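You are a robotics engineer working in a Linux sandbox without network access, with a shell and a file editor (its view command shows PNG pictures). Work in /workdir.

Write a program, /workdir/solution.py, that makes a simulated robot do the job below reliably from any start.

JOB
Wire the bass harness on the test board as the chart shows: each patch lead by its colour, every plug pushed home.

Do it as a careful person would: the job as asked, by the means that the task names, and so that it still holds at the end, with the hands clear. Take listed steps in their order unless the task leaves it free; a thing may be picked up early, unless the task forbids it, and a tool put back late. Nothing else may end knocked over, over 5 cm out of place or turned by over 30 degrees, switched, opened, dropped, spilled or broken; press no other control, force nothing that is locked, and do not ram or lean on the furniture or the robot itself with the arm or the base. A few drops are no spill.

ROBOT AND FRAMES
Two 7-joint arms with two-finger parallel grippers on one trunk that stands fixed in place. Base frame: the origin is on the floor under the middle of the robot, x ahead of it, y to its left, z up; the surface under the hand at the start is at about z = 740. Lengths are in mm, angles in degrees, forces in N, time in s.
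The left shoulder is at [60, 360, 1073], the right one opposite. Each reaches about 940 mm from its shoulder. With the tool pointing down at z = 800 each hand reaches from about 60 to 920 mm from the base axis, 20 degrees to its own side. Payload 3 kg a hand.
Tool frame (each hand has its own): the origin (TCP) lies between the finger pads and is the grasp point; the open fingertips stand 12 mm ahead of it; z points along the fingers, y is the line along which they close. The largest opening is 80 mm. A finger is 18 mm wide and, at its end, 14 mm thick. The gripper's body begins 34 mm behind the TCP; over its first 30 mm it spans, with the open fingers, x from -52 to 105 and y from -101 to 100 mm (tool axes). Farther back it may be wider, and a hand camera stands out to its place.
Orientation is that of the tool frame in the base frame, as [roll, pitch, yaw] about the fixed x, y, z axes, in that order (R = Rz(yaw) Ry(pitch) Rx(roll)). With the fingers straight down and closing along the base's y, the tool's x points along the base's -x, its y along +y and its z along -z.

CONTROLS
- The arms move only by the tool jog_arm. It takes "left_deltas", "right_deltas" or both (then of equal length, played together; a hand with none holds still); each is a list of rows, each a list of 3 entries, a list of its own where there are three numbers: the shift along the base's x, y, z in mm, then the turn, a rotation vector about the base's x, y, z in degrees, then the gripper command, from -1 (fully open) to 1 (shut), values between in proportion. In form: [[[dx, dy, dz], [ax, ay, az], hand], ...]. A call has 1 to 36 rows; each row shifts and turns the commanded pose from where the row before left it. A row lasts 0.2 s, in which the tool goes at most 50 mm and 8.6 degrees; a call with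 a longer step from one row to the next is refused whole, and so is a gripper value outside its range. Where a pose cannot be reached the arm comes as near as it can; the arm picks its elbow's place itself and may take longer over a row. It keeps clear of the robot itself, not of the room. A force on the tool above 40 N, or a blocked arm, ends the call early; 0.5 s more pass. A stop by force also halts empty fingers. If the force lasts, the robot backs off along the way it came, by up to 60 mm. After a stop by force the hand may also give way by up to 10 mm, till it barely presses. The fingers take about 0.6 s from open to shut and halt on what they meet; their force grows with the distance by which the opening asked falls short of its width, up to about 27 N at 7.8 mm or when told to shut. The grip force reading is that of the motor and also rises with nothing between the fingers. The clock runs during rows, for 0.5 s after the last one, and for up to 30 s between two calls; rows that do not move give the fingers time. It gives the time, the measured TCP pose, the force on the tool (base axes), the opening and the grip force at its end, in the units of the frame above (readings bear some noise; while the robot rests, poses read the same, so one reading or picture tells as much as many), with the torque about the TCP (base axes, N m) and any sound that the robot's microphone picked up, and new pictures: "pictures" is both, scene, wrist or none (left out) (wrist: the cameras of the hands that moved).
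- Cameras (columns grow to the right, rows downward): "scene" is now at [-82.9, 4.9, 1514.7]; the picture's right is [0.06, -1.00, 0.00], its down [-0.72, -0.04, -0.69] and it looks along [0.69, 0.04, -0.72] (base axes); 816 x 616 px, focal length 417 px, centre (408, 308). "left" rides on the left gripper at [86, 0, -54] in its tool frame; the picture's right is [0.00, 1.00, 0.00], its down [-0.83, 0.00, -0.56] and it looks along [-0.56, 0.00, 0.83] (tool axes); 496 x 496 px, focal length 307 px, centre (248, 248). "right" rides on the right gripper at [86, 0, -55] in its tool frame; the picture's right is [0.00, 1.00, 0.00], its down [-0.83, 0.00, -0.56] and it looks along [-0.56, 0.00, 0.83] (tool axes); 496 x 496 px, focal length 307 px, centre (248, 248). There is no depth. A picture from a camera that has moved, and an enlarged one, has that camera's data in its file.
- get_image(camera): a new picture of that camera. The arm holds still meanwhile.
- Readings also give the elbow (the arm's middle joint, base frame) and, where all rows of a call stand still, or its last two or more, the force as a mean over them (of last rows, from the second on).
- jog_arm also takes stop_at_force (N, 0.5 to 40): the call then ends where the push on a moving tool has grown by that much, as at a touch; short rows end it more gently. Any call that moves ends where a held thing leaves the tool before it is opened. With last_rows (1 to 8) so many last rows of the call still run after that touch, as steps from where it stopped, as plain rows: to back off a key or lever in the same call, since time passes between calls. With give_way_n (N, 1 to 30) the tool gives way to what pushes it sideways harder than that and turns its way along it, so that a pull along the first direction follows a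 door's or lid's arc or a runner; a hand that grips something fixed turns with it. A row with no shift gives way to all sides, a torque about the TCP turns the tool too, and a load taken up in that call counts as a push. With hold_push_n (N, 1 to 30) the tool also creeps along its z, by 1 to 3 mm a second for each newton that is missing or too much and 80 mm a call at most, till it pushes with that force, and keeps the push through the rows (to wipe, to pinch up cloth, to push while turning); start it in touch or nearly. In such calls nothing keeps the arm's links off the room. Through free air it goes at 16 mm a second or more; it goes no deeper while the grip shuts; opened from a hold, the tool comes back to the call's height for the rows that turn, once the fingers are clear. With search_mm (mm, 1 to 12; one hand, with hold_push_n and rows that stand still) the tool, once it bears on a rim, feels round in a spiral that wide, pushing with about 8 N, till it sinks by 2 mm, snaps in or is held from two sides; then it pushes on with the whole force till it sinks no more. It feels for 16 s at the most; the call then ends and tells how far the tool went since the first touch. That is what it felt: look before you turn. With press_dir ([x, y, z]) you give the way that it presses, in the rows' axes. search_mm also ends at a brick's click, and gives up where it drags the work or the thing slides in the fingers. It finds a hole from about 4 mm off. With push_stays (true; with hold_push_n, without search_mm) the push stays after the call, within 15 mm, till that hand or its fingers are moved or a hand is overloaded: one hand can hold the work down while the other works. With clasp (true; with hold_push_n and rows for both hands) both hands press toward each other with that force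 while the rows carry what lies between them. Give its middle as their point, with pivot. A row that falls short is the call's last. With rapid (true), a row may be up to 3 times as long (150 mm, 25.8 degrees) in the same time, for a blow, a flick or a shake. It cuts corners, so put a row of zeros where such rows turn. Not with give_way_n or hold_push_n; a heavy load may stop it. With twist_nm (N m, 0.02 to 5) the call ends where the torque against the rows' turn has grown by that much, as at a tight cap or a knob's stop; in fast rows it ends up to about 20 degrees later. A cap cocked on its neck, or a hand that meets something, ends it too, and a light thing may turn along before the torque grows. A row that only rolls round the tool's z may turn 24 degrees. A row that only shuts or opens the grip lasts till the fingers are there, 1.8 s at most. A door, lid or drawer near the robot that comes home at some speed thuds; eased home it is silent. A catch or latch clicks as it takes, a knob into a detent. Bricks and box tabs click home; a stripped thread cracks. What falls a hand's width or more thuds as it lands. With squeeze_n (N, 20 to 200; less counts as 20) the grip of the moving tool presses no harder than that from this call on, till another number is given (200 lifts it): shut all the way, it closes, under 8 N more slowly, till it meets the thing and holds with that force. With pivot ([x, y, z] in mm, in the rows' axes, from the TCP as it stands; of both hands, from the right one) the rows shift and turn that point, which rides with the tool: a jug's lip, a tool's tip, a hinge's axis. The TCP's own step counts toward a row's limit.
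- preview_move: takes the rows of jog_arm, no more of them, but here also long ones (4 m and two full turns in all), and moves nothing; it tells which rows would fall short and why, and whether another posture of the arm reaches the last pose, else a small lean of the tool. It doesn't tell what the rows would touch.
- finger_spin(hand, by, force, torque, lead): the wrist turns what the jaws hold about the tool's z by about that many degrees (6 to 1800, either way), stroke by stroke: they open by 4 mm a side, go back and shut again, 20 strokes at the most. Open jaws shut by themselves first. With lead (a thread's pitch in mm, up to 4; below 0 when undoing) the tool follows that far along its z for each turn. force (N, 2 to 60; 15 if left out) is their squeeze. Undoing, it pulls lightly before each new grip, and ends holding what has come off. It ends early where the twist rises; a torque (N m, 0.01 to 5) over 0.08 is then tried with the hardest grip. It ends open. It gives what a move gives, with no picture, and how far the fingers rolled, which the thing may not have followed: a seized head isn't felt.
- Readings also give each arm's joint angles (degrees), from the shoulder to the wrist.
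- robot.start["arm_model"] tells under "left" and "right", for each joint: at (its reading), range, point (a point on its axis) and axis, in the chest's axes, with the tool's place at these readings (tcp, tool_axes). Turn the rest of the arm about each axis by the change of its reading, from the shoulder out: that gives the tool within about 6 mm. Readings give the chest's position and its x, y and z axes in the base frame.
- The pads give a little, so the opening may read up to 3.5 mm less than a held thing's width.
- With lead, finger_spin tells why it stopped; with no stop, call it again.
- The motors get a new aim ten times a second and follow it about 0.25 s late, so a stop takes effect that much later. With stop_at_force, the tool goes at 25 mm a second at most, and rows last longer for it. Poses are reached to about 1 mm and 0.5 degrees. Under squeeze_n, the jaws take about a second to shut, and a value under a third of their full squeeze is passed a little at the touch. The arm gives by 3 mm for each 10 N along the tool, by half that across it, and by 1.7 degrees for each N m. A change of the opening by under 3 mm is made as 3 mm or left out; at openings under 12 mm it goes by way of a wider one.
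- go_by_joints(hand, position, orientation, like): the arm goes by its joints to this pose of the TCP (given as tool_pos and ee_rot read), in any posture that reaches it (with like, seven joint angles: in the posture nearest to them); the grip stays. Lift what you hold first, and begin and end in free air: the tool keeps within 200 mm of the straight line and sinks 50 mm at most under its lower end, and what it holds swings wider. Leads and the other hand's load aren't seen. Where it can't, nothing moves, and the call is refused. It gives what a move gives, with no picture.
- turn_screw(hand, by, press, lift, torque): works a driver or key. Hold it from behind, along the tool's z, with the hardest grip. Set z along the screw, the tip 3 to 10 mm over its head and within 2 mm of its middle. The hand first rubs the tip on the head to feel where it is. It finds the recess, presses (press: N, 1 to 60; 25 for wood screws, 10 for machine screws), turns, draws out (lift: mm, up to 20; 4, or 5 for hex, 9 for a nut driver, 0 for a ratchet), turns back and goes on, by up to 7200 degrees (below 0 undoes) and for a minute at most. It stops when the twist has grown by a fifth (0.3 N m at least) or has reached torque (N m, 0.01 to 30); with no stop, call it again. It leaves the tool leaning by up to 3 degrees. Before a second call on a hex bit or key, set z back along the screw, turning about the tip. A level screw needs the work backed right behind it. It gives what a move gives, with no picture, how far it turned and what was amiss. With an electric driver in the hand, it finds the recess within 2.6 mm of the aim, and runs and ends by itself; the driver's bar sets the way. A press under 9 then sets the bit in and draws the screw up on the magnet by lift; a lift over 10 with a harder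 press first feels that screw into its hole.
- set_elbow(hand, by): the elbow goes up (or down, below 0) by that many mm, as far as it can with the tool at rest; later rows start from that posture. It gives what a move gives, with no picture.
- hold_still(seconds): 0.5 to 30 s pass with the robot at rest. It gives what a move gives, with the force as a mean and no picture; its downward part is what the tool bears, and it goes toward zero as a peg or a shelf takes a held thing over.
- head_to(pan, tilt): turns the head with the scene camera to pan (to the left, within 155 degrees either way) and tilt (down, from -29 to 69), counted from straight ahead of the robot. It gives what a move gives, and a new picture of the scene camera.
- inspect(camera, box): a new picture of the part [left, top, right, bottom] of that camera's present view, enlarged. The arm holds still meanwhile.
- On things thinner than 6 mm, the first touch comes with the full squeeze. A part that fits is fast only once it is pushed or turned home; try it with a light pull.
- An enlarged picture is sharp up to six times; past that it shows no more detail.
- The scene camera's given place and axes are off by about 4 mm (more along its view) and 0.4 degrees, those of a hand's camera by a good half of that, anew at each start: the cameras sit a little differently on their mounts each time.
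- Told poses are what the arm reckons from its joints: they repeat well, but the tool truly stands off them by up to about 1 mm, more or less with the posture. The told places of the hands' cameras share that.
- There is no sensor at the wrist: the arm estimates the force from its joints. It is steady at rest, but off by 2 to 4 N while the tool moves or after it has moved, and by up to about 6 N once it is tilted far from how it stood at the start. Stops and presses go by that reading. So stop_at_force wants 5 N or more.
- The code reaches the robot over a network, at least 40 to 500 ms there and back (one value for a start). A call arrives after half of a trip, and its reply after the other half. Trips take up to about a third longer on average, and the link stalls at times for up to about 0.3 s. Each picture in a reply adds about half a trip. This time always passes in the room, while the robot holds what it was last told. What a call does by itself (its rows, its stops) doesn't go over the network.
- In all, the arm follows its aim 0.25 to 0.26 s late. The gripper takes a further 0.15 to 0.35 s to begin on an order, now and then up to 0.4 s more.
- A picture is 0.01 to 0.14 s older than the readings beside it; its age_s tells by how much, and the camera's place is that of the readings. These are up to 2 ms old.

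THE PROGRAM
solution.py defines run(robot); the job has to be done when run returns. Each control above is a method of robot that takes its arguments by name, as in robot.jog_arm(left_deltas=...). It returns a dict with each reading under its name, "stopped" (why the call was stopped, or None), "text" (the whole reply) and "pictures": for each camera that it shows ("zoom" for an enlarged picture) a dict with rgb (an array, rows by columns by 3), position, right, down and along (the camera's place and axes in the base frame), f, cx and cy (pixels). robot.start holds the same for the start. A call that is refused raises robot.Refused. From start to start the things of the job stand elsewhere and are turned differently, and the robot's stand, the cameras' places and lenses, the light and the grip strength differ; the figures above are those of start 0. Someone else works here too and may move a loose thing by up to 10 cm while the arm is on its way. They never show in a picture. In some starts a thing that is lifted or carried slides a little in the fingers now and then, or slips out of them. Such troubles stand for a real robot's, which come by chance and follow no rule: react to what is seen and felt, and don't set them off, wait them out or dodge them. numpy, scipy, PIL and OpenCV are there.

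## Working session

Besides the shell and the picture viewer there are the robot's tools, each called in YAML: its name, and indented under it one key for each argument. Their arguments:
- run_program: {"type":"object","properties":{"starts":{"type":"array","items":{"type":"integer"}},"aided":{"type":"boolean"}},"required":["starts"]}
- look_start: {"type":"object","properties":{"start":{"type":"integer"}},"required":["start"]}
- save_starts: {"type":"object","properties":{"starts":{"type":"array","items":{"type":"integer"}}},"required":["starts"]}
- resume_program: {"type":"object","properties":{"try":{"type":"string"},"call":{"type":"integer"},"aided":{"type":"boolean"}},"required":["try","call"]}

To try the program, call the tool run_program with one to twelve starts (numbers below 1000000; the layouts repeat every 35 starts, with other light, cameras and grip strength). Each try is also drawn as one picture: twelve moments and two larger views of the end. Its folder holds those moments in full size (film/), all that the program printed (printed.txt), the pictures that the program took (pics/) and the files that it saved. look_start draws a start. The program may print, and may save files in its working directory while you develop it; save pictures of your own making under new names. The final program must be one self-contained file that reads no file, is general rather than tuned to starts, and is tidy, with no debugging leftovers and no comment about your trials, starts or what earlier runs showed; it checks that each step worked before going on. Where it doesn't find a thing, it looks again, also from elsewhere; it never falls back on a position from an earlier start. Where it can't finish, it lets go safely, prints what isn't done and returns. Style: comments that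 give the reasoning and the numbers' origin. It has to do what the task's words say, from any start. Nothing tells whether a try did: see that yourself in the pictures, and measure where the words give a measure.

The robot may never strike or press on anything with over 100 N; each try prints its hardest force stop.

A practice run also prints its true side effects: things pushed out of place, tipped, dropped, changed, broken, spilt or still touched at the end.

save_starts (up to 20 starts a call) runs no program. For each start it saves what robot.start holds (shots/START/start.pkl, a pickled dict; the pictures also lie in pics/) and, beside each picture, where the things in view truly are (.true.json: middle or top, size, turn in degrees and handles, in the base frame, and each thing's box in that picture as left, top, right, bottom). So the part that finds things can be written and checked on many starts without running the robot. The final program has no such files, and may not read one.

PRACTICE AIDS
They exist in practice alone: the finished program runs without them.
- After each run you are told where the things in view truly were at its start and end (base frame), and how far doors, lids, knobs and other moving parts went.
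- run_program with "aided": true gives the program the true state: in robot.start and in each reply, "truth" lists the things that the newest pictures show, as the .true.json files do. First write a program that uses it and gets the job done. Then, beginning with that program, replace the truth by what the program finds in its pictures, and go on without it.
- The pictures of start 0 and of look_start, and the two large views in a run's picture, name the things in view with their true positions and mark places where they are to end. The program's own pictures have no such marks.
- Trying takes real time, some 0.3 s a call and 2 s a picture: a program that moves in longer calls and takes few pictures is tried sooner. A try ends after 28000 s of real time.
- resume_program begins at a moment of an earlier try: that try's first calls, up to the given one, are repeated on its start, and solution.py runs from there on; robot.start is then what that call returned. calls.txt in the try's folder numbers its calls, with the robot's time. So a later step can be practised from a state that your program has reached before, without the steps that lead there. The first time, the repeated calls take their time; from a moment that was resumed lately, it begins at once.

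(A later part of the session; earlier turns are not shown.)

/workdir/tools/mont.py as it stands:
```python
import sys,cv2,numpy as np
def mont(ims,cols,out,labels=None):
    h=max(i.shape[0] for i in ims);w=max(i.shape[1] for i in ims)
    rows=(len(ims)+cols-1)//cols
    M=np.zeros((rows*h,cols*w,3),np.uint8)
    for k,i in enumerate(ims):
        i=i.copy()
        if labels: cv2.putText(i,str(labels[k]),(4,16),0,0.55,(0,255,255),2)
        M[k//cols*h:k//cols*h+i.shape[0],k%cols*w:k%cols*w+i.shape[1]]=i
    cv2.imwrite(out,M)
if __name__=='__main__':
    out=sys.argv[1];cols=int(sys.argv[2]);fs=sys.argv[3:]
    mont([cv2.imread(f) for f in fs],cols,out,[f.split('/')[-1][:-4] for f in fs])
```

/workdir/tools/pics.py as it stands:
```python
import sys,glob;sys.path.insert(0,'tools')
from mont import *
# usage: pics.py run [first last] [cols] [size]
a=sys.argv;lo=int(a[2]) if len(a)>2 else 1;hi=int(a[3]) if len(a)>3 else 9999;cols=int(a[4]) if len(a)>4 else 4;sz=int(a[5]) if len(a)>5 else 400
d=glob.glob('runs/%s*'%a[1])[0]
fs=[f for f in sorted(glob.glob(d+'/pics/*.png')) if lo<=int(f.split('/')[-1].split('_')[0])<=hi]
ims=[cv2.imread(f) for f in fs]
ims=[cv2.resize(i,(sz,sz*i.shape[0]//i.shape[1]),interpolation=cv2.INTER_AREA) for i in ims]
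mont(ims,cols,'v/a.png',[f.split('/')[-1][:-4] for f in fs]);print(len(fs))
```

run_program:
  starts: [0,1,2,3,4,5,6,7,8,9,10,11]
  aided: true

```text
start 0: the program ran to its end; ended at 7 s after 5 calls; force stops 0; side effects: none; picture: runs/012_start0/film.png
truly, at the start (base frame, mm): red patch lead middle [743.0, 343.0, 743.0]; red plug middle [844.0, 365.0, 746.0], turned -88.0 degrees; red plug middle [845.0, 327.0, 746.0], turned -88.0 degrees; white patch lead middle [571.0, -262.0, 743.0]; white plug middle [677.0, -262.0, 746.0], turned -100.0 degrees; white plug middle [671.0, -299.0, 746.0], turned -100.0 degrees; blue patch lead middle [652.0, 321.0, 744.0]; blue plug middle [741.0, 379.0, 746.0], turned -68.0 degrees; blue plug middle [756.0, 344.0, 746.0], turned -66.0 degrees; green patch lead middle [563.0, -329.0, 743.0]; green plug middle [669.0, -338.0, 746.0], turned -105.0 degrees; green plug middle [659.0, -375.0, 746.0], turned -105.0 degrees
truly, at the end (base frame, mm): red patch lead middle [743.0, 343.0, 743.0]; red plug middle [844.0, 365.0, 746.0], turned -88.0 degrees; red plug middle [845.0, 327.0, 746.0], turned -88.0 degrees; white patch lead middle [571.0, -262.0, 743.0]; white plug middle [677.0, -262.0, 746.0], turned -100.0 degrees; white plug middle [671.0, -299.0, 746.0], turned -100.0 degrees; blue patch lead middle [652.0, 321.0, 744.0]; blue plug middle [741.0, 379.0, 746.0], turned -68.0 degrees; blue plug middle [756.0, 344.0, 746.0], turned -66.0 degrees; green patch lead middle [563.0, -329.0, 743.0]; green plug middle [669.0, -338.0, 746.0], turned -105.0 degrees; green plug middle [659.0, -375.0, 746.0], turned -105.0 degrees; wiring chart middle [919.0, -65.0, 873.0], turned -95.0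 degrees

start 1: the program ran to its end; ended at 6 s after 5 calls; force stops 0; side effects: none; picture: runs/012_start1/film.png
truly, at the start (base frame, mm): red patch lead middle [791.0, 385.0, 743.0]; red plug middle [894.0, 377.0, 746.0], turned -105.0 degrees; red plug middle [884.0, 340.0, 746.0], turned -105.0 degrees; white patch lead middle [811.0, -430.0, 743.0]; white plug middle [886.0, -359.0, 746.0], turned -57.0 degrees; white plug middle [906.0, -391.0, 746.0], turned -57.0 degrees; blue patch lead middle [684.0, 274.0, 743.0]; blue plug middle [788.0, 295.0, 746.0], turned -89.0 degrees; blue plug middle [789.0, 257.0, 746.0], turned -89.0 degrees; green patch lead middle [641.0, -420.0, 743.0]; green plug middle [741.0, -455.0, 746.0], turned -120.0 degrees; green plug middle [723.0, -488.0, 746.0], turned -120.0 degrees
truly, at the end (base frame, mm): red patch lead middle [791.0, 385.0, 743.0]; red plug middle [894.0, 377.0, 746.0], turned -105.0 degrees; red plug middle [884.0, 340.0, 746.0], turned -105.0 degrees; white patch lead middle [811.0, -430.0, 743.0]; white plug middle [886.0, -359.0, 746.0], turned -57.0 degrees; white plug middle [906.0, -391.0, 746.0], turned -57.0 degrees; blue patch lead middle [684.0, 274.0, 743.0]; blue plug middle [788.0, 295.0, 746.0], turned -89.0 degrees; blue plug middle [789.0, 257.0, 746.0], turned -89.0 degrees; green patch lead middle [641.0, -420.0, 743.0]; green plug middle [741.0, -455.0, 746.0], turned -120.0 degrees; green plug middle [723.0, -488.0, 746.0], turned -120.0 degrees; wiring chart middle [964.0, -103.0, 873.0], turned -86.0 degrees

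start 2: the program ran to its end; ended at 7 s after 5 calls; force stops 0; side effects: none; picture: runs/012_start2/film.png
truly, at the start (base frame, mm): red patch lead middle [638.0, 317.0, 743.0]; red plug middle [741.0, 332.0, 746.0], turned -92.0 degrees; red plug middle [739.0, 294.0, 746.0], turned -92.0 degrees; white patch lead middle [584.0, -365.0, 743.0]; white plug middle [681.0, -408.0, 746.0], turned -125.0 degrees; white plug middle [659.0, -440.0, 746.0], turned -125.0 degrees; blue patch lead middle [529.0, 128.0, 743.0]; blue plug middle [635.0, 138.0, 746.0], turned -95.0 degrees; blue plug middle [631.0, 100.0, 746.0], turned -95.0 degrees; green patch lead middle [656.0, -522.0, 743.0]; green plug middle [762.0, -512.0, 746.0], turned -95.0 degrees; green plug middle [758.0, -550.0, 746.0], turned -95.0 degrees
truly, at the end (base frame, mm): red patch lead middle [638.0, 317.0, 743.0]; red plug middle [741.0, 332.0, 746.0], turned -92.0 degrees; red plug middle [739.0, 294.0, 746.0], turned -92.0 degrees; white patch lead middle [584.0, -365.0, 743.0]; white plug middle [681.0, -408.0, 746.0], turned -125.0 degrees; white plug middle [659.0, -440.0, 746.0], turned -125.0 degrees; blue patch lead middle [529.0, 128.0, 743.0]; blue plug middle [635.0, 138.0, 746.0], turned -95.0 degrees; blue plug middle [631.0, 100.0, 746.0], turned -95.0 degrees; green patch lead middle [656.0, -522.0, 743.0]; green plug middle [762.0, -512.0, 746.0], turned -95.0 degrees; green plug middle [758.0, -550.0, 746.0], turned -95.0 degrees; wiring chart middle [926.0, -188.0, 873.0], turned -93.0 degrees

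start 3: the program ran to its end; ended at 8 s after 5 calls; force stops 0; side effects: none; picture: runs/012_start3/film.png
truly, at the start (base frame, mm): red patch lead middle [455.0, 344.0, 743.0]; red plug middle [558.0, 344.0, 746.0], turned -100.0 degrees; red plug middle [551.0, 307.0, 746.0], turned -100.0 degrees; white patch lead middle [692.0, -331.0, 744.0]; white plug middle [755.0, -243.0, 746.0], turned -64.0 degrees; white plug middle [771.0, -277.0, 746.0], turned -64.0 degrees; blue patch lead middle [408.0, 212.0, 743.0]; blue plug middle [513.0, 226.0, 746.0], turned -93.0 degrees; blue plug middle [512.0, 188.0, 746.0], turned -93.0 degrees; green patch lead middle [667.0, -402.0, 743.0]; green plug middle [762.0, -449.0, 746.0], turned -127.0 degrees; green plug middle [739.0, -480.0, 746.0], turned -127.0 degrees; wiring chart middle [785.0, 58.0, 873.0], turned -91.0 degrees
truly, at the end (base frame, mm): red patch lead middle [455.0, 344.0, 743.0]; red plug middle [558.0, 344.0, 746.0], turned -100.0 degrees; red plug middle [551.0, 307.0, 746.0], turned -100.0 degrees; white patch lead middle [692.0, -331.0, 744.0]; white plug middle [755.0, -243.0, 746.0], turned -64.0 degrees; white plug middle [771.0, -277.0, 746.0], turned -64.0 degrees; blue patch lead middle [408.0, 212.0, 743.0]; blue plug middle [513.0, 226.0, 746.0], turned -93.0 degrees; blue plug middle [512.0, 188.0, 746.0], turned -93.0 degrees; green patch lead middle [667.0, -402.0, 743.0]; green plug middle [762.0, -449.0, 746.0], turned -127.0 degrees; green plug middle [739.0, -480.0, 746.0], turned -127.0 degrees; wiring chart middle [785.0, 58.0, 873.0], turned -91.0 degrees

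start 4: the program ran to its end; ended at 7 s after 5 calls; force stops 0; side effects: none; picture: runs/012_start4/film.png
truly, at the start (base frame, mm): red patch lead middle [530.0, 274.0, 743.0]; red plug middle [618.0, 328.0, 746.0], turned -69.0 degrees; red plug middle [632.0, 293.0, 746.0], turned -69.0 degrees; white patch lead middle [648.0, -439.0, 743.0]; white plug middle [751.0, -411.0, 746.0], turned -85.0 degrees; white plug middle [754.0, -449.0, 746.0], turned -85.0 degrees; blue patch lead middle [743.0, 175.0, 743.0]; blue plug middle [840.0, 163.0, 746.0], turned -93.0 degrees; blue plug middle [838.0, 125.0, 746.0], turned -93.0 degrees; green patch lead middle [755.0, -465.0, 743.0]; green plug middle [854.0, -424.0, 746.0], turned -99.0 degrees; green plug middle [848.0, -461.0, 746.0], turned -99.0 degrees
truly, at the end (base frame, mm): red patch lead middle [530.0, 274.0, 743.0]; red plug middle [618.0, 328.0, 746.0], turned -69.0 degrees; red plug middle [632.0, 293.0, 746.0], turned -69.0 degrees; white patch lead middle [648.0, -439.0, 743.0]; white plug middle [751.0, -411.0, 746.0], turned -85.0 degrees; white plug middle [754.0, -449.0, 746.0], turned -85.0 degrees; blue patch lead middle [743.0, 175.0, 743.0]; blue plug middle [840.0, 163.0, 746.0], turned -93.0 degrees; blue plug middle [838.0, 125.0, 746.0], turned -93.0 degrees; green patch lead middle [755.0, -465.0, 743.0]; green plug middle [854.0, -424.0, 746.0], turned -99.0 degrees; green plug middle [848.0, -461.0, 746.0], turned -99.0 degrees; wiring chart middle [931.0, -152.0, 873.0], turned -88.0 degrees

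start 5: the program ran to its end; ended at 8 s after 5 calls; force stops 0; side effects: none; picture: runs/012_start5/film.png
truly, at the start (base frame, mm): red patch lead middle [681.0, 401.0, 743.0]; red plug middle [771.0, 351.0, 746.0], turned -130.0 degrees; red plug middle [747.0, 322.0, 746.0], turned -130.0 degrees; white patch lead middle [603.0, -370.0, 743.0]; white plug middle [709.0, -375.0, 746.0], turned -103.0 degrees; white plug middle [700.0, -412.0, 746.0], turned -103.0 degrees; blue patch lead middle [748.0, 287.0, 743.0]; blue plug middle [855.0, 297.0, 746.0], turned -99.0 degrees; blue plug middle [848.0, 259.0, 746.0], turned -99.0 degrees; green patch lead middle [643.0, -455.0, 743.0]; green plug middle [742.0, -493.0, 746.0], turned -122.0 degrees; green plug middle [722.0, -526.0, 746.0], turned -122.0 degrees
truly, at the end (base frame, mm): red patch lead middle [681.0, 401.0, 743.0]; red plug middle [771.0, 351.0, 746.0], turned -130.0 degrees; red plug middle [747.0, 322.0, 746.0], turned -130.0 degrees; white patch lead middle [603.0, -370.0, 743.0]; white plug middle [709.0, -375.0, 746.0], turned -103.0 degrees; white plug middle [700.0, -412.0, 746.0], turned -103.0 degrees; blue patch lead middle [748.0, 287.0, 743.0]; blue plug middle [855.0, 297.0, 746.0], turned -99.0 degrees; blue plug middle [848.0, 259.0, 746.0], turned -99.0 degrees; green patch lead middle [643.0, -455.0, 743.0]; green plug middle [742.0, -493.0, 746.0], turned -122.0 degrees; green plug middle [722.0, -526.0, 746.0], turned -122.0 degrees; wiring chart middle [963.0, -155.0, 873.0], turned -92.0 degrees

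start 6: the program ran to its end; ended at 7 s after 5 calls; force stops 0; side effects: none; picture: runs/012_start6/film.png
truly, at the start (base frame, mm): red patch lead middle [833.0, 315.0, 743.0]; red plug middle [932.0, 285.0, 746.0], turned -118.0 degrees; red plug middle [915.0, 252.0, 746.0], turned -118.0 degrees; white patch lead middle [739.0, -359.0, 743.0]; white plug middle [844.0, -373.0, 746.0], turned -108.0 degrees; white plug middle [833.0, -409.0, 746.0], turned -108.0 degrees; blue patch lead middle [562.0, 207.0, 743.0]; blue plug middle [663.0, 240.0, 746.0], turned -82.0 degrees; blue plug middle [668.0, 202.0, 746.0], turned -82.0 degrees; green patch lead middle [799.0, -460.0, 743.0]; green plug middle [905.0, -449.0, 746.0], turned -94.0 degrees; green plug middle [902.0, -487.0, 746.0], turned -94.0 degrees
truly, at the end (base frame, mm): red patch lead middle [833.0, 315.0, 743.0]; red plug middle [932.0, 285.0, 746.0], turned -118.0 degrees; red plug middle [915.0, 252.0, 746.0], turned -118.0 degrees; white patch lead middle [739.0, -359.0, 743.0]; white plug middle [844.0, -373.0, 746.0], turned -108.0 degrees; white plug middle [833.0, -409.0, 746.0], turned -108.0 degrees; blue patch lead middle [562.0, 207.0, 743.0]; blue plug middle [663.0, 240.0, 746.0], turned -82.0 degrees; blue plug middle [668.0, 202.0, 746.0], turned -82.0 degrees; green patch lead middle [799.0, -460.0, 743.0]; green plug middle [905.0, -449.0, 746.0], turned -94.0 degrees; green plug middle [902.0, -487.0, 746.0], turned -94.0 degrees; wiring chart middle [974.0, -120.0, 873.0], turned -93.0 degrees

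start 7: the program ran to its end; ended at 6 s after 5 calls; force stops 0; side effects: none; picture: runs/012_start7/film.png
truly, at the start (base frame, mm): red patch lead middle [519.0, 284.0, 743.0]; red plug middle [617.0, 317.0, 746.0], turned -82.0 degrees; red plug middle [622.0, 279.0, 746.0], turned -82.0 degrees; white patch lead middle [750.0, -371.0, 743.0]; white plug middle [840.0, -338.0, 746.0], turned -124.0 degrees; white plug middle [819.0, -369.0, 746.0], turned -124.0 degrees; blue patch lead middle [494.0, 138.0, 743.0]; blue plug middle [572.0, 209.0, 746.0], turned -58.0 degrees; blue plug middle [592.0, 177.0, 746.0], turned -58.0 degrees; green patch lead middle [697.0, -496.0, 743.0]; green plug middle [802.0, -506.0, 746.0], turned -106.0 degrees; green plug middle [792.0, -543.0, 746.0], turned -106.0 degrees; wiring chart middle [856.0, -79.0, 873.0], turned -90.0 degrees
truly, at the end (base frame, mm): red patch lead middle [519.0, 284.0, 743.0]; red plug middle [617.0, 317.0, 746.0], turned -82.0 degrees; red plug middle [622.0, 279.0, 746.0], turned -82.0 degrees; white patch lead middle [750.0, -371.0, 743.0]; white plug middle [840.0, -338.0, 746.0], turned -124.0 degrees; white plug middle [819.0, -369.0, 746.0], turned -124.0 degrees; blue patch lead middle [494.0, 138.0, 743.0]; blue plug middle [572.0, 209.0, 746.0], turned -58.0 degrees; blue plug middle [592.0, 177.0, 746.0], turned -58.0 degrees; green patch lead middle [697.0, -496.0, 743.0]; green plug middle [802.0, -506.0, 746.0], turned -106.0 degrees; green plug middle [792.0, -543.0, 746.0], turned -106.0 degrees; wiring chart middle [856.0, -79.0, 873.0], turned -90.0 degrees

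start 8: the program ran to its end; ended at 7 s after 5 calls; force stops 0; side effects: none; picture: runs/012_start8/film.png
truly, at the start (base frame, mm): red patch lead middle [706.0, 264.0, 743.0]; red plug middle [809.0, 266.0, 746.0], turned -99.0 degrees; red plug middle [803.0, 229.0, 746.0], turned -99.0 degrees; white patch lead middle [535.0, -377.0, 743.0]; white plug middle [630.0, -425.0, 746.0], turned -127.0 degrees; white plug middle [606.0, -456.0, 746.0], turned -127.0 degrees; blue patch lead middle [704.0, 158.0, 743.0]; blue plug middle [783.0, 175.0, 746.0], turned -53.0 degrees; blue plug middle [806.0, 145.0, 746.0], turned -53.0 degrees; green patch lead middle [678.0, -519.0, 743.0]; green plug middle [766.0, -460.0, 746.0], turned -67.0 degrees; green plug middle [781.0, -495.0, 746.0], turned -67.0 degrees
truly, at the end (base frame, mm): red patch lead middle [706.0, 264.0, 743.0]; red plug middle [809.0, 266.0, 746.0], turned -99.0 degrees; red plug middle [803.0, 229.0, 746.0], turned -99.0 degrees; white patch lead middle [535.0, -377.0, 743.0]; white plug middle [630.0, -425.0, 746.0], turned -127.0 degrees; white plug middle [606.0, -456.0, 746.0], turned -127.0 degrees; blue patch lead middle [704.0, 158.0, 743.0]; blue plug middle [783.0, 175.0, 746.0], turned -53.0 degrees; blue plug middle [806.0, 145.0, 746.0], turned -53.0 degrees; green patch lead middle [678.0, -519.0, 743.0]; green plug middle [766.0, -460.0, 746.0], turned -67.0 degrees; green plug middle [781.0, -495.0, 746.0], turned -67.0 degrees; wiring chart middle [867.0, -116.0, 873.0], turned -84.0 degrees

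start 9: the program ran to its end; ended at 6 s after 5 calls; force stops 0; side effects: none; picture: runs/012_start9/film.png
truly, at the start (base frame, mm): red patch lead middle [560.0, 365.0, 744.0]; red plug middle [647.0, 421.0, 746.0], turned -69.0 degrees; red plug middle [661.0, 385.0, 746.0], turned -67.0 degrees; white patch lead middle [772.0, -350.0, 743.0]; white plug middle [843.0, -271.0, 746.0], turned -53.0 degrees; white plug middle [867.0, -301.0, 746.0], turned -52.0 degrees; blue patch lead middle [520.0, 361.0, 744.0]; blue plug middle [621.0, 327.0, 746.0], turned -119.0 degrees; blue plug middle [600.0, 294.0, 746.0], turned -119.0 degrees; green patch lead middle [619.0, -486.0, 743.0]; green plug middle [714.0, -439.0, 746.0], turned -74.0 degrees; green plug middle [725.0, -476.0, 746.0], turned -74.0 degrees
truly, at the end (base frame, mm): red patch lead middle [560.0, 365.0, 744.0]; red plug middle [647.0, 421.0, 746.0], turned -69.0 degrees; red plug middle [661.0, 385.0, 746.0], turned -67.0 degrees; white patch lead middle [772.0, -350.0, 743.0]; white plug middle [843.0, -271.0, 746.0], turned -53.0 degrees; white plug middle [867.0, -301.0, 746.0], turned -52.0 degrees; blue patch lead middle [520.0, 361.0, 744.0]; blue plug middle [621.0, 327.0, 746.0], turned -119.0 degrees; blue plug middle [600.0, 294.0, 746.0], turned -119.0 degrees; green patch lead middle [619.0, -486.0, 743.0]; green plug middle [714.0, -439.0, 746.0], turned -74.0 degrees; green plug middle [725.0, -476.0, 746.0], turned -74.0 degrees; wiring chart middle [928.0, 62.0, 873.0], turned -93.0 degrees

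start 10: the program ran to its end; ended at 8 s after 5 calls; force stops 0; side effects: none; picture: runs/012_start10/film.png
truly, at the start (base frame, mm): red patch lead middle [661.0, 319.0, 743.0]; red plug middle [765.0, 310.0, 746.0], turned -106.0 degrees; red plug middle [754.0, 273.0, 746.0], turned -106.0 degrees; white patch lead middle [471.0, -425.0, 743.0]; white plug middle [556.0, -362.0, 746.0], turned -64.0 degrees; white plug middle [573.0, -397.0, 746.0], turned -64.0 degrees; blue patch lead middle [575.0, 202.0, 743.0]; blue plug middle [678.0, 230.0, 746.0], turned -85.0 degrees; blue plug middle [681.0, 192.0, 746.0], turned -85.0 degrees; green patch lead middle [588.0, -611.0, 743.0]; green plug middle [667.0, -540.0, 746.0], turned -58.0 degrees; green plug middle [687.0, -572.0, 746.0], turned -58.0 degrees
truly, at the end (base frame, mm): red patch lead middle [661.0, 319.0, 743.0]; red plug middle [765.0, 310.0, 746.0], turned -106.0 degrees; red plug middle [754.0, 273.0, 746.0], turned -106.0 degrees; white patch lead middle [471.0, -425.0, 743.0]; white plug middle [556.0, -362.0, 746.0], turned -64.0 degrees; white plug middle [573.0, -397.0, 746.0], turned -64.0 degrees; blue patch lead middle [575.0, 202.0, 743.0]; blue plug middle [678.0, 230.0, 746.0], turned -85.0 degrees; blue plug middle [681.0, 192.0, 746.0], turned -85.0 degrees; green patch lead middle [588.0, -611.0, 743.0]; green plug middle [667.0, -540.0, 746.0], turned -58.0 degrees; green plug middle [687.0, -572.0, 746.0], turned -58.0 degrees; wiring chart middle [865.0, -46.0, 873.0], turned -96.0 degrees

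start 11: the program ran to its end; ended at 8 s after 5 calls; force stops 0; side effects: none; picture: runs/012_start11/film.png
truly, at the start (base frame, mm): red patch lead middle [576.0, 300.0, 743.0]; red plug middle [669.0, 347.0, 746.0], turned -74.0 degrees; red plug middle [679.0, 311.0, 746.0], turned -74.0 degrees; white patch lead middle [580.0, -447.0, 743.0]; white plug middle [661.0, -378.0, 746.0], turned -60.0 degrees; white plug middle [680.0, -411.0, 746.0], turned -60.0 degrees; blue patch lead middle [742.0, 222.0, 743.0]; blue plug middle [833.0, 275.0, 746.0], turned -66.0 degrees; blue plug middle [848.0, 240.0, 746.0], turned -66.0 degrees; green patch lead middle [791.0, -461.0, 743.0]; green plug middle [895.0, -441.0, 746.0], turned -89.0 degrees
truly, at the end (base frame, mm): red patch lead middle [576.0, 300.0, 743.0]; red plug middle [669.0, 347.0, 746.0], turned -74.0 degrees; red plug middle [679.0, 311.0, 746.0], turned -74.0 degrees; white patch lead middle [580.0, -447.0, 743.0]; white plug middle [661.0, -378.0, 746.0], turned -60.0 degrees; white plug middle [680.0, -411.0, 746.0], turned -60.0 degrees; blue patch lead middle [742.0, 222.0, 743.0]; blue plug middle [833.0, 275.0, 746.0], turned -66.0 degrees; blue plug middle [848.0, 240.0, 746.0], turned -66.0 degrees; green patch lead middle [791.0, -461.0, 743.0]; green plug middle [895.0, -441.0, 746.0], turned -89.0 degrees; green plug middle [895.0, -479.0, 746.0], turned -89.0 degrees; wiring chart middle [976.0, -80.0, 873.0], turned -95.0 degrees
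```

run_program:
  starts: [12,13,14,15,16,17,18,19,20,21,22,23]
  aided: true

```text
start 12: the program ran to its end; ended at 7 s after 5 calls; force stops 0; side effects: none; picture: runs/013_start12/film.png
truly, at the start (base frame, mm): red patch lead middle [639.0, 285.0, 743.0]; red plug middle [729.0, 336.0, 746.0], turned -71.0 degrees; red plug middle [742.0, 300.0, 746.0], turned -71.0 degrees; white patch lead middle [564.0, -427.0, 743.0]; white plug middle [669.0, -411.0, 746.0], turned -91.0 degrees; white plug middle [668.0, -449.0, 746.0], turned -91.0 degrees; blue patch lead middle [751.0, 76.0, 797.0]; blue plug middle [829.0, 102.0, 746.0], turned -88.0 degrees; blue plug middle [830.0, 64.0, 746.0], turned -88.0 degrees; green patch lead middle [729.0, -494.0, 743.0]; green plug middle [832.0, -527.0, 746.0], turned -126.0 degrees; green plug middle [810.0, -558.0, 746.0], turned -126.0 degrees
truly, at the end (base frame, mm): red patch lead middle [639.0, 285.0, 743.0]; red plug middle [729.0, 336.0, 746.0], turned -71.0 degrees; red plug middle [742.0, 300.0, 746.0], turned -71.0 degrees; white patch lead middle [564.0, -427.0, 743.0]; white plug middle [669.0, -411.0, 746.0], turned -91.0 degrees; white plug middle [668.0, -449.0, 746.0], turned -91.0 degrees; blue patch lead middle [751.0, 76.0, 797.0]; blue plug middle [829.0, 102.0, 746.0], turned -88.0 degrees; blue plug middle [830.0, 64.0, 746.0], turned -88.0 degrees; green patch lead middle [729.0, -494.0, 743.0]; green plug middle [832.0, -527.0, 746.0], turned -126.0 degrees; green plug middle [810.0, -558.0, 746.0], turned -126.0 degrees; wiring chart middle [926.0, -196.0, 873.0], turned -95.0 degrees

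start 13: the program ran to its end; ended at 7 s after 5 calls; force stops 0; side effects: none; picture: runs/013_start13/film.png
truly, at the start (base frame, mm): red patch lead middle [619.0, 338.0, 743.0]; red plug middle [709.0, 389.0, 746.0], turned -72.0 degrees; red plug middle [721.0, 353.0, 746.0], turned -72.0 degrees; white patch lead middle [493.0, -370.0, 743.0]; white plug middle [599.0, -378.0, 746.0], turned -105.0 degrees; white plug middle [589.0, -415.0, 746.0], turned -105.0 degrees; blue patch lead middle [480.0, 128.0, 743.0]; blue plug middle [560.0, 198.0, 746.0], turned -60.0 degrees; blue plug middle [579.0, 165.0, 746.0], turned -60.0 degrees; green patch lead middle [655.0, -429.0, 743.0]; green plug middle [754.0, -388.0, 746.0], turned -83.0 degrees; green plug middle [759.0, -426.0, 746.0], turned -83.0 degrees; wiring chart middle [868.0, -75.0, 873.0], turned -84.0 degrees
truly, at the end (base frame, mm): red patch lead middle [619.0, 338.0, 743.0]; red plug middle [709.0, 389.0, 746.0], turned -72.0 degrees; red plug middle [721.0, 353.0, 746.0], turned -72.0 degrees; white patch lead middle [493.0, -370.0, 743.0]; white plug middle [599.0, -378.0, 746.0], turned -105.0 degrees; white plug middle [589.0, -415.0, 746.0], turned -105.0 degrees; blue patch lead middle [480.0, 128.0, 743.0]; blue plug middle [560.0, 198.0, 746.0], turned -60.0 degrees; blue plug middle [579.0, 165.0, 746.0], turned -60.0 degrees; green patch lead middle [655.0, -429.0, 743.0]; green plug middle [754.0, -388.0, 746.0], turned -83.0 degrees; green plug middle [759.0, -426.0, 746.0], turned -83.0 degrees; wiring chart middle [868.0, -75.0, 873.0], turned -84.0 degrees

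start 14: the program ran to its end; ended at 8 s after 5 calls; force stops 0; side effects: none; picture: runs/013_start14/film.png
truly, at the start (base frame, mm): red patch lead middle [532.0, 510.0, 743.0]; red plug middle [627.0, 469.0, 746.0], turned -124.0 degrees; red plug middle [605.0, 437.0, 746.0], turned -124.0 degrees; white patch lead middle [469.0, -275.0, 743.0]; white plug middle [575.0, -273.0, 746.0], turned -99.0 degrees; white plug middle [569.0, -311.0, 746.0], turned -99.0 degrees; blue patch lead middle [588.0, 392.0, 743.0]; blue plug middle [694.0, 379.0, 746.0], turned -107.0 degrees; blue plug middle [682.0, 343.0, 746.0], turned -107.0 degrees; green patch lead middle [577.0, -421.0, 743.0]; green plug middle [678.0, -387.0, 746.0], turned -82.0 degrees; green plug middle [683.0, -425.0, 746.0], turned -82.0 degrees; wiring chart middle [824.0, -7.0, 873.0], turned -91.0 degrees
truly, at the end (base frame, mm): red patch lead middle [532.0, 510.0, 743.0]; red plug middle [627.0, 469.0, 746.0], turned -124.0 degrees; red plug middle [605.0, 437.0, 746.0], turned -124.0 degrees; white patch lead middle [469.0, -275.0, 743.0]; white plug middle [575.0, -273.0, 746.0], turned -99.0 degrees; white plug middle [569.0, -311.0, 746.0], turned -99.0 degrees; blue patch lead middle [588.0, 392.0, 743.0]; blue plug middle [694.0, 379.0, 746.0], turned -107.0 degrees; blue plug middle [682.0, 343.0, 746.0], turned -107.0 degrees; green patch lead middle [577.0, -421.0, 743.0]; green plug middle [678.0, -387.0, 746.0], turned -82.0 degrees; green plug middle [683.0, -425.0, 746.0], turned -82.0 degrees; wiring chart middle [824.0, -7.0, 873.0], turned -91.0 degrees

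start 15: the program ran to its end; ended at 7 s after 5 calls; force stops 0; side effects: none; picture: runs/013_start15/film.png
truly, at the start (base frame, mm): red patch lead middle [738.0, 302.0, 743.0]; red plug middle [841.0, 314.0, 746.0], turned -94.0 degrees; red plug middle [839.0, 277.0, 746.0], turned -94.0 degrees; white patch lead middle [534.0, -425.0, 743.0]; white plug middle [615.0, -357.0, 746.0], turned -61.0 degrees; white plug middle [634.0, -390.0, 746.0], turned -61.0 degrees; blue patch lead middle [519.0, 197.0, 743.0]; blue plug middle [625.0, 201.0, 746.0], turned -98.0 degrees; blue plug middle [620.0, 164.0, 746.0], turned -98.0 degrees; green patch lead middle [760.0, -482.0, 743.0]; green plug middle [840.0, -413.0, 746.0], turned -60.0 degrees; green plug middle [859.0, -445.0, 746.0], turned -60.0 degrees; wiring chart middle [906.0, -30.0, 873.0], turned -89.0 degrees
truly, at the end (base frame, mm): red patch lead middle [738.0, 302.0, 743.0]; red plug middle [841.0, 314.0, 746.0], turned -94.0 degrees; red plug middle [839.0, 277.0, 746.0], turned -94.0 degrees; white patch lead middle [534.0, -425.0, 743.0]; white plug middle [615.0, -357.0, 746.0], turned -61.0 degrees; white plug middle [634.0, -390.0, 746.0], turned -61.0 degrees; blue patch lead middle [519.0, 197.0, 743.0]; blue plug middle [625.0, 201.0, 746.0], turned -98.0 degrees; blue plug middle [620.0, 164.0, 746.0], turned -98.0 degrees; green patch lead middle [760.0, -482.0, 743.0]; green plug middle [840.0, -413.0, 746.0], turned -60.0 degrees; green plug middle [859.0, -445.0, 746.0], turned -60.0 degrees; wiring chart middle [906.0, -30.0, 873.0], turned -89.0 degrees

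start 16: the program ran to its end; ended at 8 s after 5 calls; force stops 0; side effects: none; picture: runs/013_start16/film.png
truly, at the start (base frame, mm): red patch lead middle [658.0, 343.0, 743.0]; red plug middle [761.0, 348.0, 746.0], turned -98.0 degrees; red plug middle [756.0, 310.0, 746.0], turned -98.0 degrees; white patch lead middle [691.0, -391.0, 743.0]; white plug middle [795.0, -381.0, 746.0], turned -126.0 degrees; white plug middle [773.0, -412.0, 746.0], turned -126.0 degrees; blue patch lead middle [720.0, 179.0, 743.0]; blue plug middle [823.0, 204.0, 746.0], turned -87.0 degrees; blue plug middle [826.0, 167.0, 746.0], turned -87.0 degrees; green patch lead middle [513.0, -508.0, 743.0]; green plug middle [614.0, -476.0, 746.0], turned -83.0 degrees; green plug middle [618.0, -514.0, 746.0], turned -83.0 degrees; wiring chart middle [856.0, -80.0, 873.0], turned -84.0 degrees
truly, at the end (base frame, mm): red patch lead middle [658.0, 343.0, 743.0]; red plug middle [761.0, 348.0, 746.0], turned -98.0 degrees; red plug middle [756.0, 310.0, 746.0], turned -98.0 degrees; white patch lead middle [691.0, -391.0, 743.0]; white plug middle [795.0, -381.0, 746.0], turned -126.0 degrees; white plug middle [773.0, -412.0, 746.0], turned -126.0 degrees; blue patch lead middle [720.0, 179.0, 743.0]; blue plug middle [823.0, 204.0, 746.0], turned -87.0 degrees; blue plug middle [826.0, 167.0, 746.0], turned -87.0 degrees; green patch lead middle [513.0, -508.0, 743.0]; green plug middle [614.0, -476.0, 746.0], turned -83.0 degrees; green plug middle [618.0, -514.0, 746.0], turned -83.0 degrees; wiring chart middle [856.0, -80.0, 873.0], turned -84.0 degrees

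start 17: the program ran to its end; ended at 6 s after 5 calls; force stops 0; side effects: none; picture: runs/013_start17/film.png
truly, at the start (base frame, mm): red patch lead middle [760.0, 374.0, 743.0]; red plug middle [857.0, 340.0, 746.0], turned -117.0 degrees; red plug middle [840.0, 306.0, 746.0], turned -116.0 degrees; white patch lead middle [710.0, -371.0, 743.0]; white plug middle [800.0, -331.0, 746.0], turned -61.0 degrees; white plug middle [818.0, -364.0, 746.0], turned -61.0 degrees; blue patch lead middle [643.0, 325.0, 743.0]; blue plug middle [747.0, 345.0, 746.0], turned -90.0 degrees; blue plug middle [747.0, 307.0, 746.0], turned -90.0 degrees; green patch lead middle [660.0, -421.0, 743.0]; green plug middle [764.0, -404.0, 746.0], turned -91.0 degrees; green plug middle [764.0, -442.0, 746.0], turned -91.0 degrees
truly, at the end (base frame, mm): red patch lead middle [760.0, 374.0, 743.0]; red plug middle [857.0, 340.0, 746.0], turned -117.0 degrees; red plug middle [840.0, 306.0, 746.0], turned -116.0 degrees; white patch lead middle [710.0, -371.0, 743.0]; white plug middle [800.0, -331.0, 746.0], turned -61.0 degrees; white plug middle [818.0, -364.0, 746.0], turned -61.0 degrees; blue patch lead middle [643.0, 325.0, 743.0]; blue plug middle [747.0, 345.0, 746.0], turned -90.0 degrees; blue plug middle [747.0, 307.0, 746.0], turned -90.0 degrees; green patch lead middle [660.0, -421.0, 743.0]; green plug middle [764.0, -404.0, 746.0], turned -91.0 degrees; green plug middle [764.0, -442.0, 746.0], turned -91.0 degrees; wiring chart middle [903.0, 51.0, 873.0], turned -93.0 degrees

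start 18: the program ran to its end; ended at 10 s after 5 calls; force stops 0; side effects: none; picture: runs/013_start18/film.png
truly, at the start (base frame, mm): red patch lead middle [814.0, 235.0, 743.0]; red plug middle [896.0, 298.0, 746.0], turned -66.0 degrees; red plug middle [913.0, 265.0, 746.0], turned -62.0 degrees; white patch lead middle [584.0, -435.0, 743.0]; white plug middle [685.0, -403.0, 746.0], turned -83.0 degrees; white plug middle [690.0, -440.0, 746.0], turned -83.0 degrees; blue patch lead middle [787.0, 209.0, 746.0]; blue plug middle [890.0, 186.0, 746.0], turned -112.0 degrees; blue plug middle [875.0, 150.0, 746.0], turned -114.0 degrees; green patch lead middle [815.0, -529.0, 743.0]; green plug middle [903.0, -470.0, 746.0], turned -67.0 degrees; green plug middle [918.0, -505.0, 746.0], turned -67.0 degrees
truly, at the end (base frame, mm): red patch lead middle [814.0, 235.0, 743.0]; red plug middle [896.0, 298.0, 746.0], turned -66.0 degrees; red plug middle [913.0, 265.0, 746.0], turned -62.0 degrees; white patch lead middle [584.0, -435.0, 743.0]; white plug middle [685.0, -403.0, 746.0], turned -83.0 degrees; white plug middle [690.0, -440.0, 746.0], turned -83.0 degrees; blue patch lead middle [787.0, 209.0, 746.0]; blue plug middle [890.0, 186.0, 746.0], turned -112.0 degrees; blue plug middle [875.0, 150.0, 746.0], turned -114.0 degrees; green patch lead middle [815.0, -529.0, 743.0]; green plug middle [903.0, -470.0, 746.0], turned -67.0 degrees; green plug middle [918.0, -505.0, 746.0], turned -67.0 degrees; wiring chart middle [981.0, -183.0, 873.0], turned -88.0 degrees

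start 19: the program ran to its end; ended at 6 s after 5 calls; force stops 0; side effects: none; picture: runs/013_start19/film.png
truly, at the start (base frame, mm): red patch lead middle [681.0, 298.0, 743.0]; red plug middle [772.0, 347.0, 746.0], turned -72.0 degrees; red plug middle [783.0, 311.0, 746.0], turned -72.0 degrees; white patch lead middle [577.0, -265.0, 743.0]; white plug middle [681.0, -243.0, 746.0], turned -89.0 degrees; white plug middle [682.0, -281.0, 746.0], turned -89.0 degrees; blue patch lead middle [825.0, 166.0, 770.0]; blue plug middle [915.0, 168.0, 746.0], turned -94.0 degrees; blue plug middle [913.0, 131.0, 746.0], turned -94.0 degrees; green patch lead middle [825.0, -479.0, 743.0]; green plug middle [915.0, -424.0, 746.0], turned -69.0 degrees; green plug middle [929.0, -459.0, 746.0], turned -69.0 degrees
truly, at the end (base frame, mm): red patch lead middle [681.0, 298.0, 743.0]; red plug middle [772.0, 347.0, 746.0], turned -72.0 degrees; red plug middle [783.0, 311.0, 746.0], turned -72.0 degrees; white patch lead middle [577.0, -265.0, 743.0]; white plug middle [681.0, -243.0, 746.0], turned -89.0 degrees; white plug middle [682.0, -281.0, 746.0], turned -89.0 degrees; blue patch lead middle [825.0, 166.0, 770.0]; blue plug middle [915.0, 168.0, 746.0], turned -94.0 degrees; blue plug middle [913.0, 131.0, 746.0], turned -94.0 degrees; green patch lead middle [825.0, -479.0, 743.0]; green plug middle [915.0, -424.0, 746.0], turned -69.0 degrees; green plug middle [929.0, -459.0, 746.0], turned -69.0 degrees; wiring chart middle [962.0, -153.0, 873.0], turned -89.0 degrees

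start 20: the program ran to its end; ended at 8 s after 5 calls; force stops 0; side effects: none; picture: runs/013_start20/film.png
truly, at the start (base frame, mm): red patch lead middle [463.0, 419.0, 743.0]; red plug middle [571.0, 431.0, 746.0], turned -90.0 degrees; red plug middle [557.0, 399.0, 746.0], turned -86.0 degrees; white patch lead middle [632.0, -364.0, 743.0]; white plug middle [718.0, -303.0, 746.0], turned -65.0 degrees; white plug middle [734.0, -337.0, 746.0], turned -65.0 degrees; blue patch lead middle [424.0, 376.0, 744.0]; blue plug middle [521.0, 350.0, 746.0], turned -119.0 degrees; blue plug middle [514.0, 311.0, 746.0], turned -118.0 degrees; green patch lead middle [550.0, -357.0, 744.0]; green plug middle [656.0, -358.0, 746.0], turned -102.0 degrees; green plug middle [648.0, -396.0, 746.0], turned -101.0 degrees; wiring chart middle [830.0, -23.0, 873.0], turned -92.0 degrees
truly, at the end (base frame, mm): red patch lead middle [463.0, 419.0, 743.0]; red plug middle [571.0, 431.0, 746.0], turned -90.0 degrees; red plug middle [557.0, 399.0, 746.0], turned -86.0 degrees; white patch lead middle [632.0, -364.0, 743.0]; white plug middle [718.0, -303.0, 746.0], turned -65.0 degrees; white plug middle [734.0, -337.0, 746.0], turned -65.0 degrees; blue patch lead middle [424.0, 376.0, 744.0]; blue plug middle [521.0, 350.0, 746.0], turned -119.0 degrees; blue plug middle [514.0, 311.0, 746.0], turned -118.0 degrees; green patch lead middle [550.0, -357.0, 744.0]; green plug middle [656.0, -358.0, 746.0], turned -102.0 degrees; green plug middle [648.0, -396.0, 746.0], turned -101.0 degrees; wiring chart middle [830.0, -23.0, 873.0], turned -92.0 degrees

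start 21: the program ran to its end; ended at 7 s after 5 calls; force stops 0; side effects: none; picture: runs/013_start21/film.png
truly, at the start (base frame, mm): red patch lead middle [512.0, 384.0, 743.0]; red plug middle [615.0, 397.0, 746.0], turned -93.0 degrees; red plug middle [613.0, 359.0, 746.0], turned -93.0 degrees; white patch lead middle [670.0, -399.0, 743.0]; white plug middle [747.0, -327.0, 746.0], turned -58.0 degrees; white plug middle [768.0, -359.0, 746.0], turned -58.0 degrees; blue patch lead middle [555.0, 321.0, 743.0]; blue plug middle [661.0, 315.0, 746.0], turned -104.0 degrees; blue plug middle [652.0, 278.0, 746.0], turned -104.0 degrees; green patch lead middle [586.0, -496.0, 743.0]; green plug middle [690.0, -473.0, 746.0], turned -88.0 degrees; green plug middle [691.0, -511.0, 746.0], turned -87.0 degrees; wiring chart middle [811.0, 14.0, 873.0], turned -85.0 degrees
truly, at the end (base frame, mm): red patch lead middle [512.0, 384.0, 743.0]; red plug middle [615.0, 397.0, 746.0], turned -93.0 degrees; red plug middle [613.0, 359.0, 746.0], turned -93.0 degrees; white patch lead middle [670.0, -399.0, 743.0]; white plug middle [747.0, -327.0, 746.0], turned -58.0 degrees; white plug middle [768.0, -359.0, 746.0], turned -58.0 degrees; blue patch lead middle [555.0, 321.0, 743.0]; blue plug middle [661.0, 315.0, 746.0], turned -104.0 degrees; blue plug middle [652.0, 278.0, 746.0], turned -104.0 degrees; green patch lead middle [586.0, -496.0, 743.0]; green plug middle [690.0, -473.0, 746.0], turned -88.0 degrees; green plug middle [691.0, -511.0, 746.0], turned -87.0 degrees; wiring chart middle [811.0, 14.0, 873.0], turned -85.0 degrees

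start 22: the program ran to its end; ended at 8 s after 5 calls; force stops 0; side effects: none; picture: runs/013_start22/film.png
truly, at the start (base frame, mm): red patch lead middle [658.0, 422.0, 743.0]; red plug middle [758.0, 446.0, 746.0], turned -87.0 degrees; red plug middle [760.0, 408.0, 746.0], turned -87.0 degrees; white patch lead middle [523.0, -275.0, 743.0]; white plug middle [619.0, -319.0, 746.0], turned -125.0 degrees; white plug middle [597.0, -350.0, 746.0], turned -125.0 degrees; blue patch lead middle [691.0, 291.0, 743.0]; blue plug middle [797.0, 300.0, 746.0], turned -95.0 degrees; blue plug middle [794.0, 262.0, 746.0], turned -95.0 degrees; green patch lead middle [702.0, -333.0, 743.0]; green plug middle [809.0, -345.0, 746.0], turned -123.0 degrees; green plug middle [789.0, -377.0, 746.0], turned -123.0 degrees; wiring chart middle [861.0, -90.0, 873.0], turned -89.0 degrees
truly, at the end (base frame, mm): red patch lead middle [658.0, 422.0, 743.0]; red plug middle [758.0, 446.0, 746.0], turned -87.0 degrees; red plug middle [760.0, 408.0, 746.0], turned -87.0 degrees; white patch lead middle [523.0, -275.0, 743.0]; white plug middle [619.0, -319.0, 746.0], turned -125.0 degrees; white plug middle [597.0, -350.0, 746.0], turned -125.0 degrees; blue patch lead middle [691.0, 291.0, 743.0]; blue plug middle [797.0, 300.0, 746.0], turned -95.0 degrees; blue plug middle [794.0, 262.0, 746.0], turned -95.0 degrees; green patch lead middle [702.0, -333.0, 743.0]; green plug middle [809.0, -345.0, 746.0], turned -123.0 degrees; green plug middle [789.0, -377.0, 746.0], turned -123.0 degrees; wiring chart middle [861.0, -90.0, 873.0], turned -89.0 degrees

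start 23: the program ran to its end; ended at 7 s after 5 calls; force stops 0; side effects: none; picture: runs/013_start23/film.png
truly, at the start (base frame, mm): red patch lead middle [741.0, 377.0, 743.0]; red plug middle [833.0, 424.0, 746.0], turned -73.0 degrees; red plug middle [844.0, 388.0, 746.0], turned -73.0 degrees; white patch lead middle [748.0, -362.0, 743.0]; white plug middle [847.0, -326.0, 746.0], turned -80.0 degrees; white plug middle [854.0, -363.0, 746.0], turned -80.0 degrees; blue patch lead middle [754.0, 274.0, 743.0]; blue plug middle [856.0, 267.0, 746.0], turned -96.0 degrees; blue plug middle [852.0, 229.0, 746.0], turned -96.0 degrees; green patch lead middle [779.0, -494.0, 743.0]; green plug middle [854.0, -419.0, 746.0], turned -55.0 degrees; green plug middle [876.0, -450.0, 746.0], turned -55.0 degrees
truly, at the end (base frame, mm): red patch lead middle [741.0, 377.0, 743.0]; red plug middle [833.0, 424.0, 746.0], turned -73.0 degrees; red plug middle [844.0, 388.0, 746.0], turned -73.0 degrees; white patch lead middle [748.0, -362.0, 743.0]; white plug middle [847.0, -326.0, 746.0], turned -80.0 degrees; white plug middle [854.0, -363.0, 746.0], turned -80.0 degrees; blue patch lead middle [754.0, 274.0, 743.0]; blue plug middle [856.0, 267.0, 746.0], turned -96.0 degrees; blue plug middle [852.0, 229.0, 746.0], turned -96.0 degrees; green patch lead middle [779.0, -494.0, 743.0]; green plug middle [854.0, -419.0, 746.0], turned -55.0 degrees; green plug middle [876.0, -450.0, 746.0], turned -55.0 degrees; wiring chart middle [902.0, -22.0, 873.0], turned -86.0 degrees
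```

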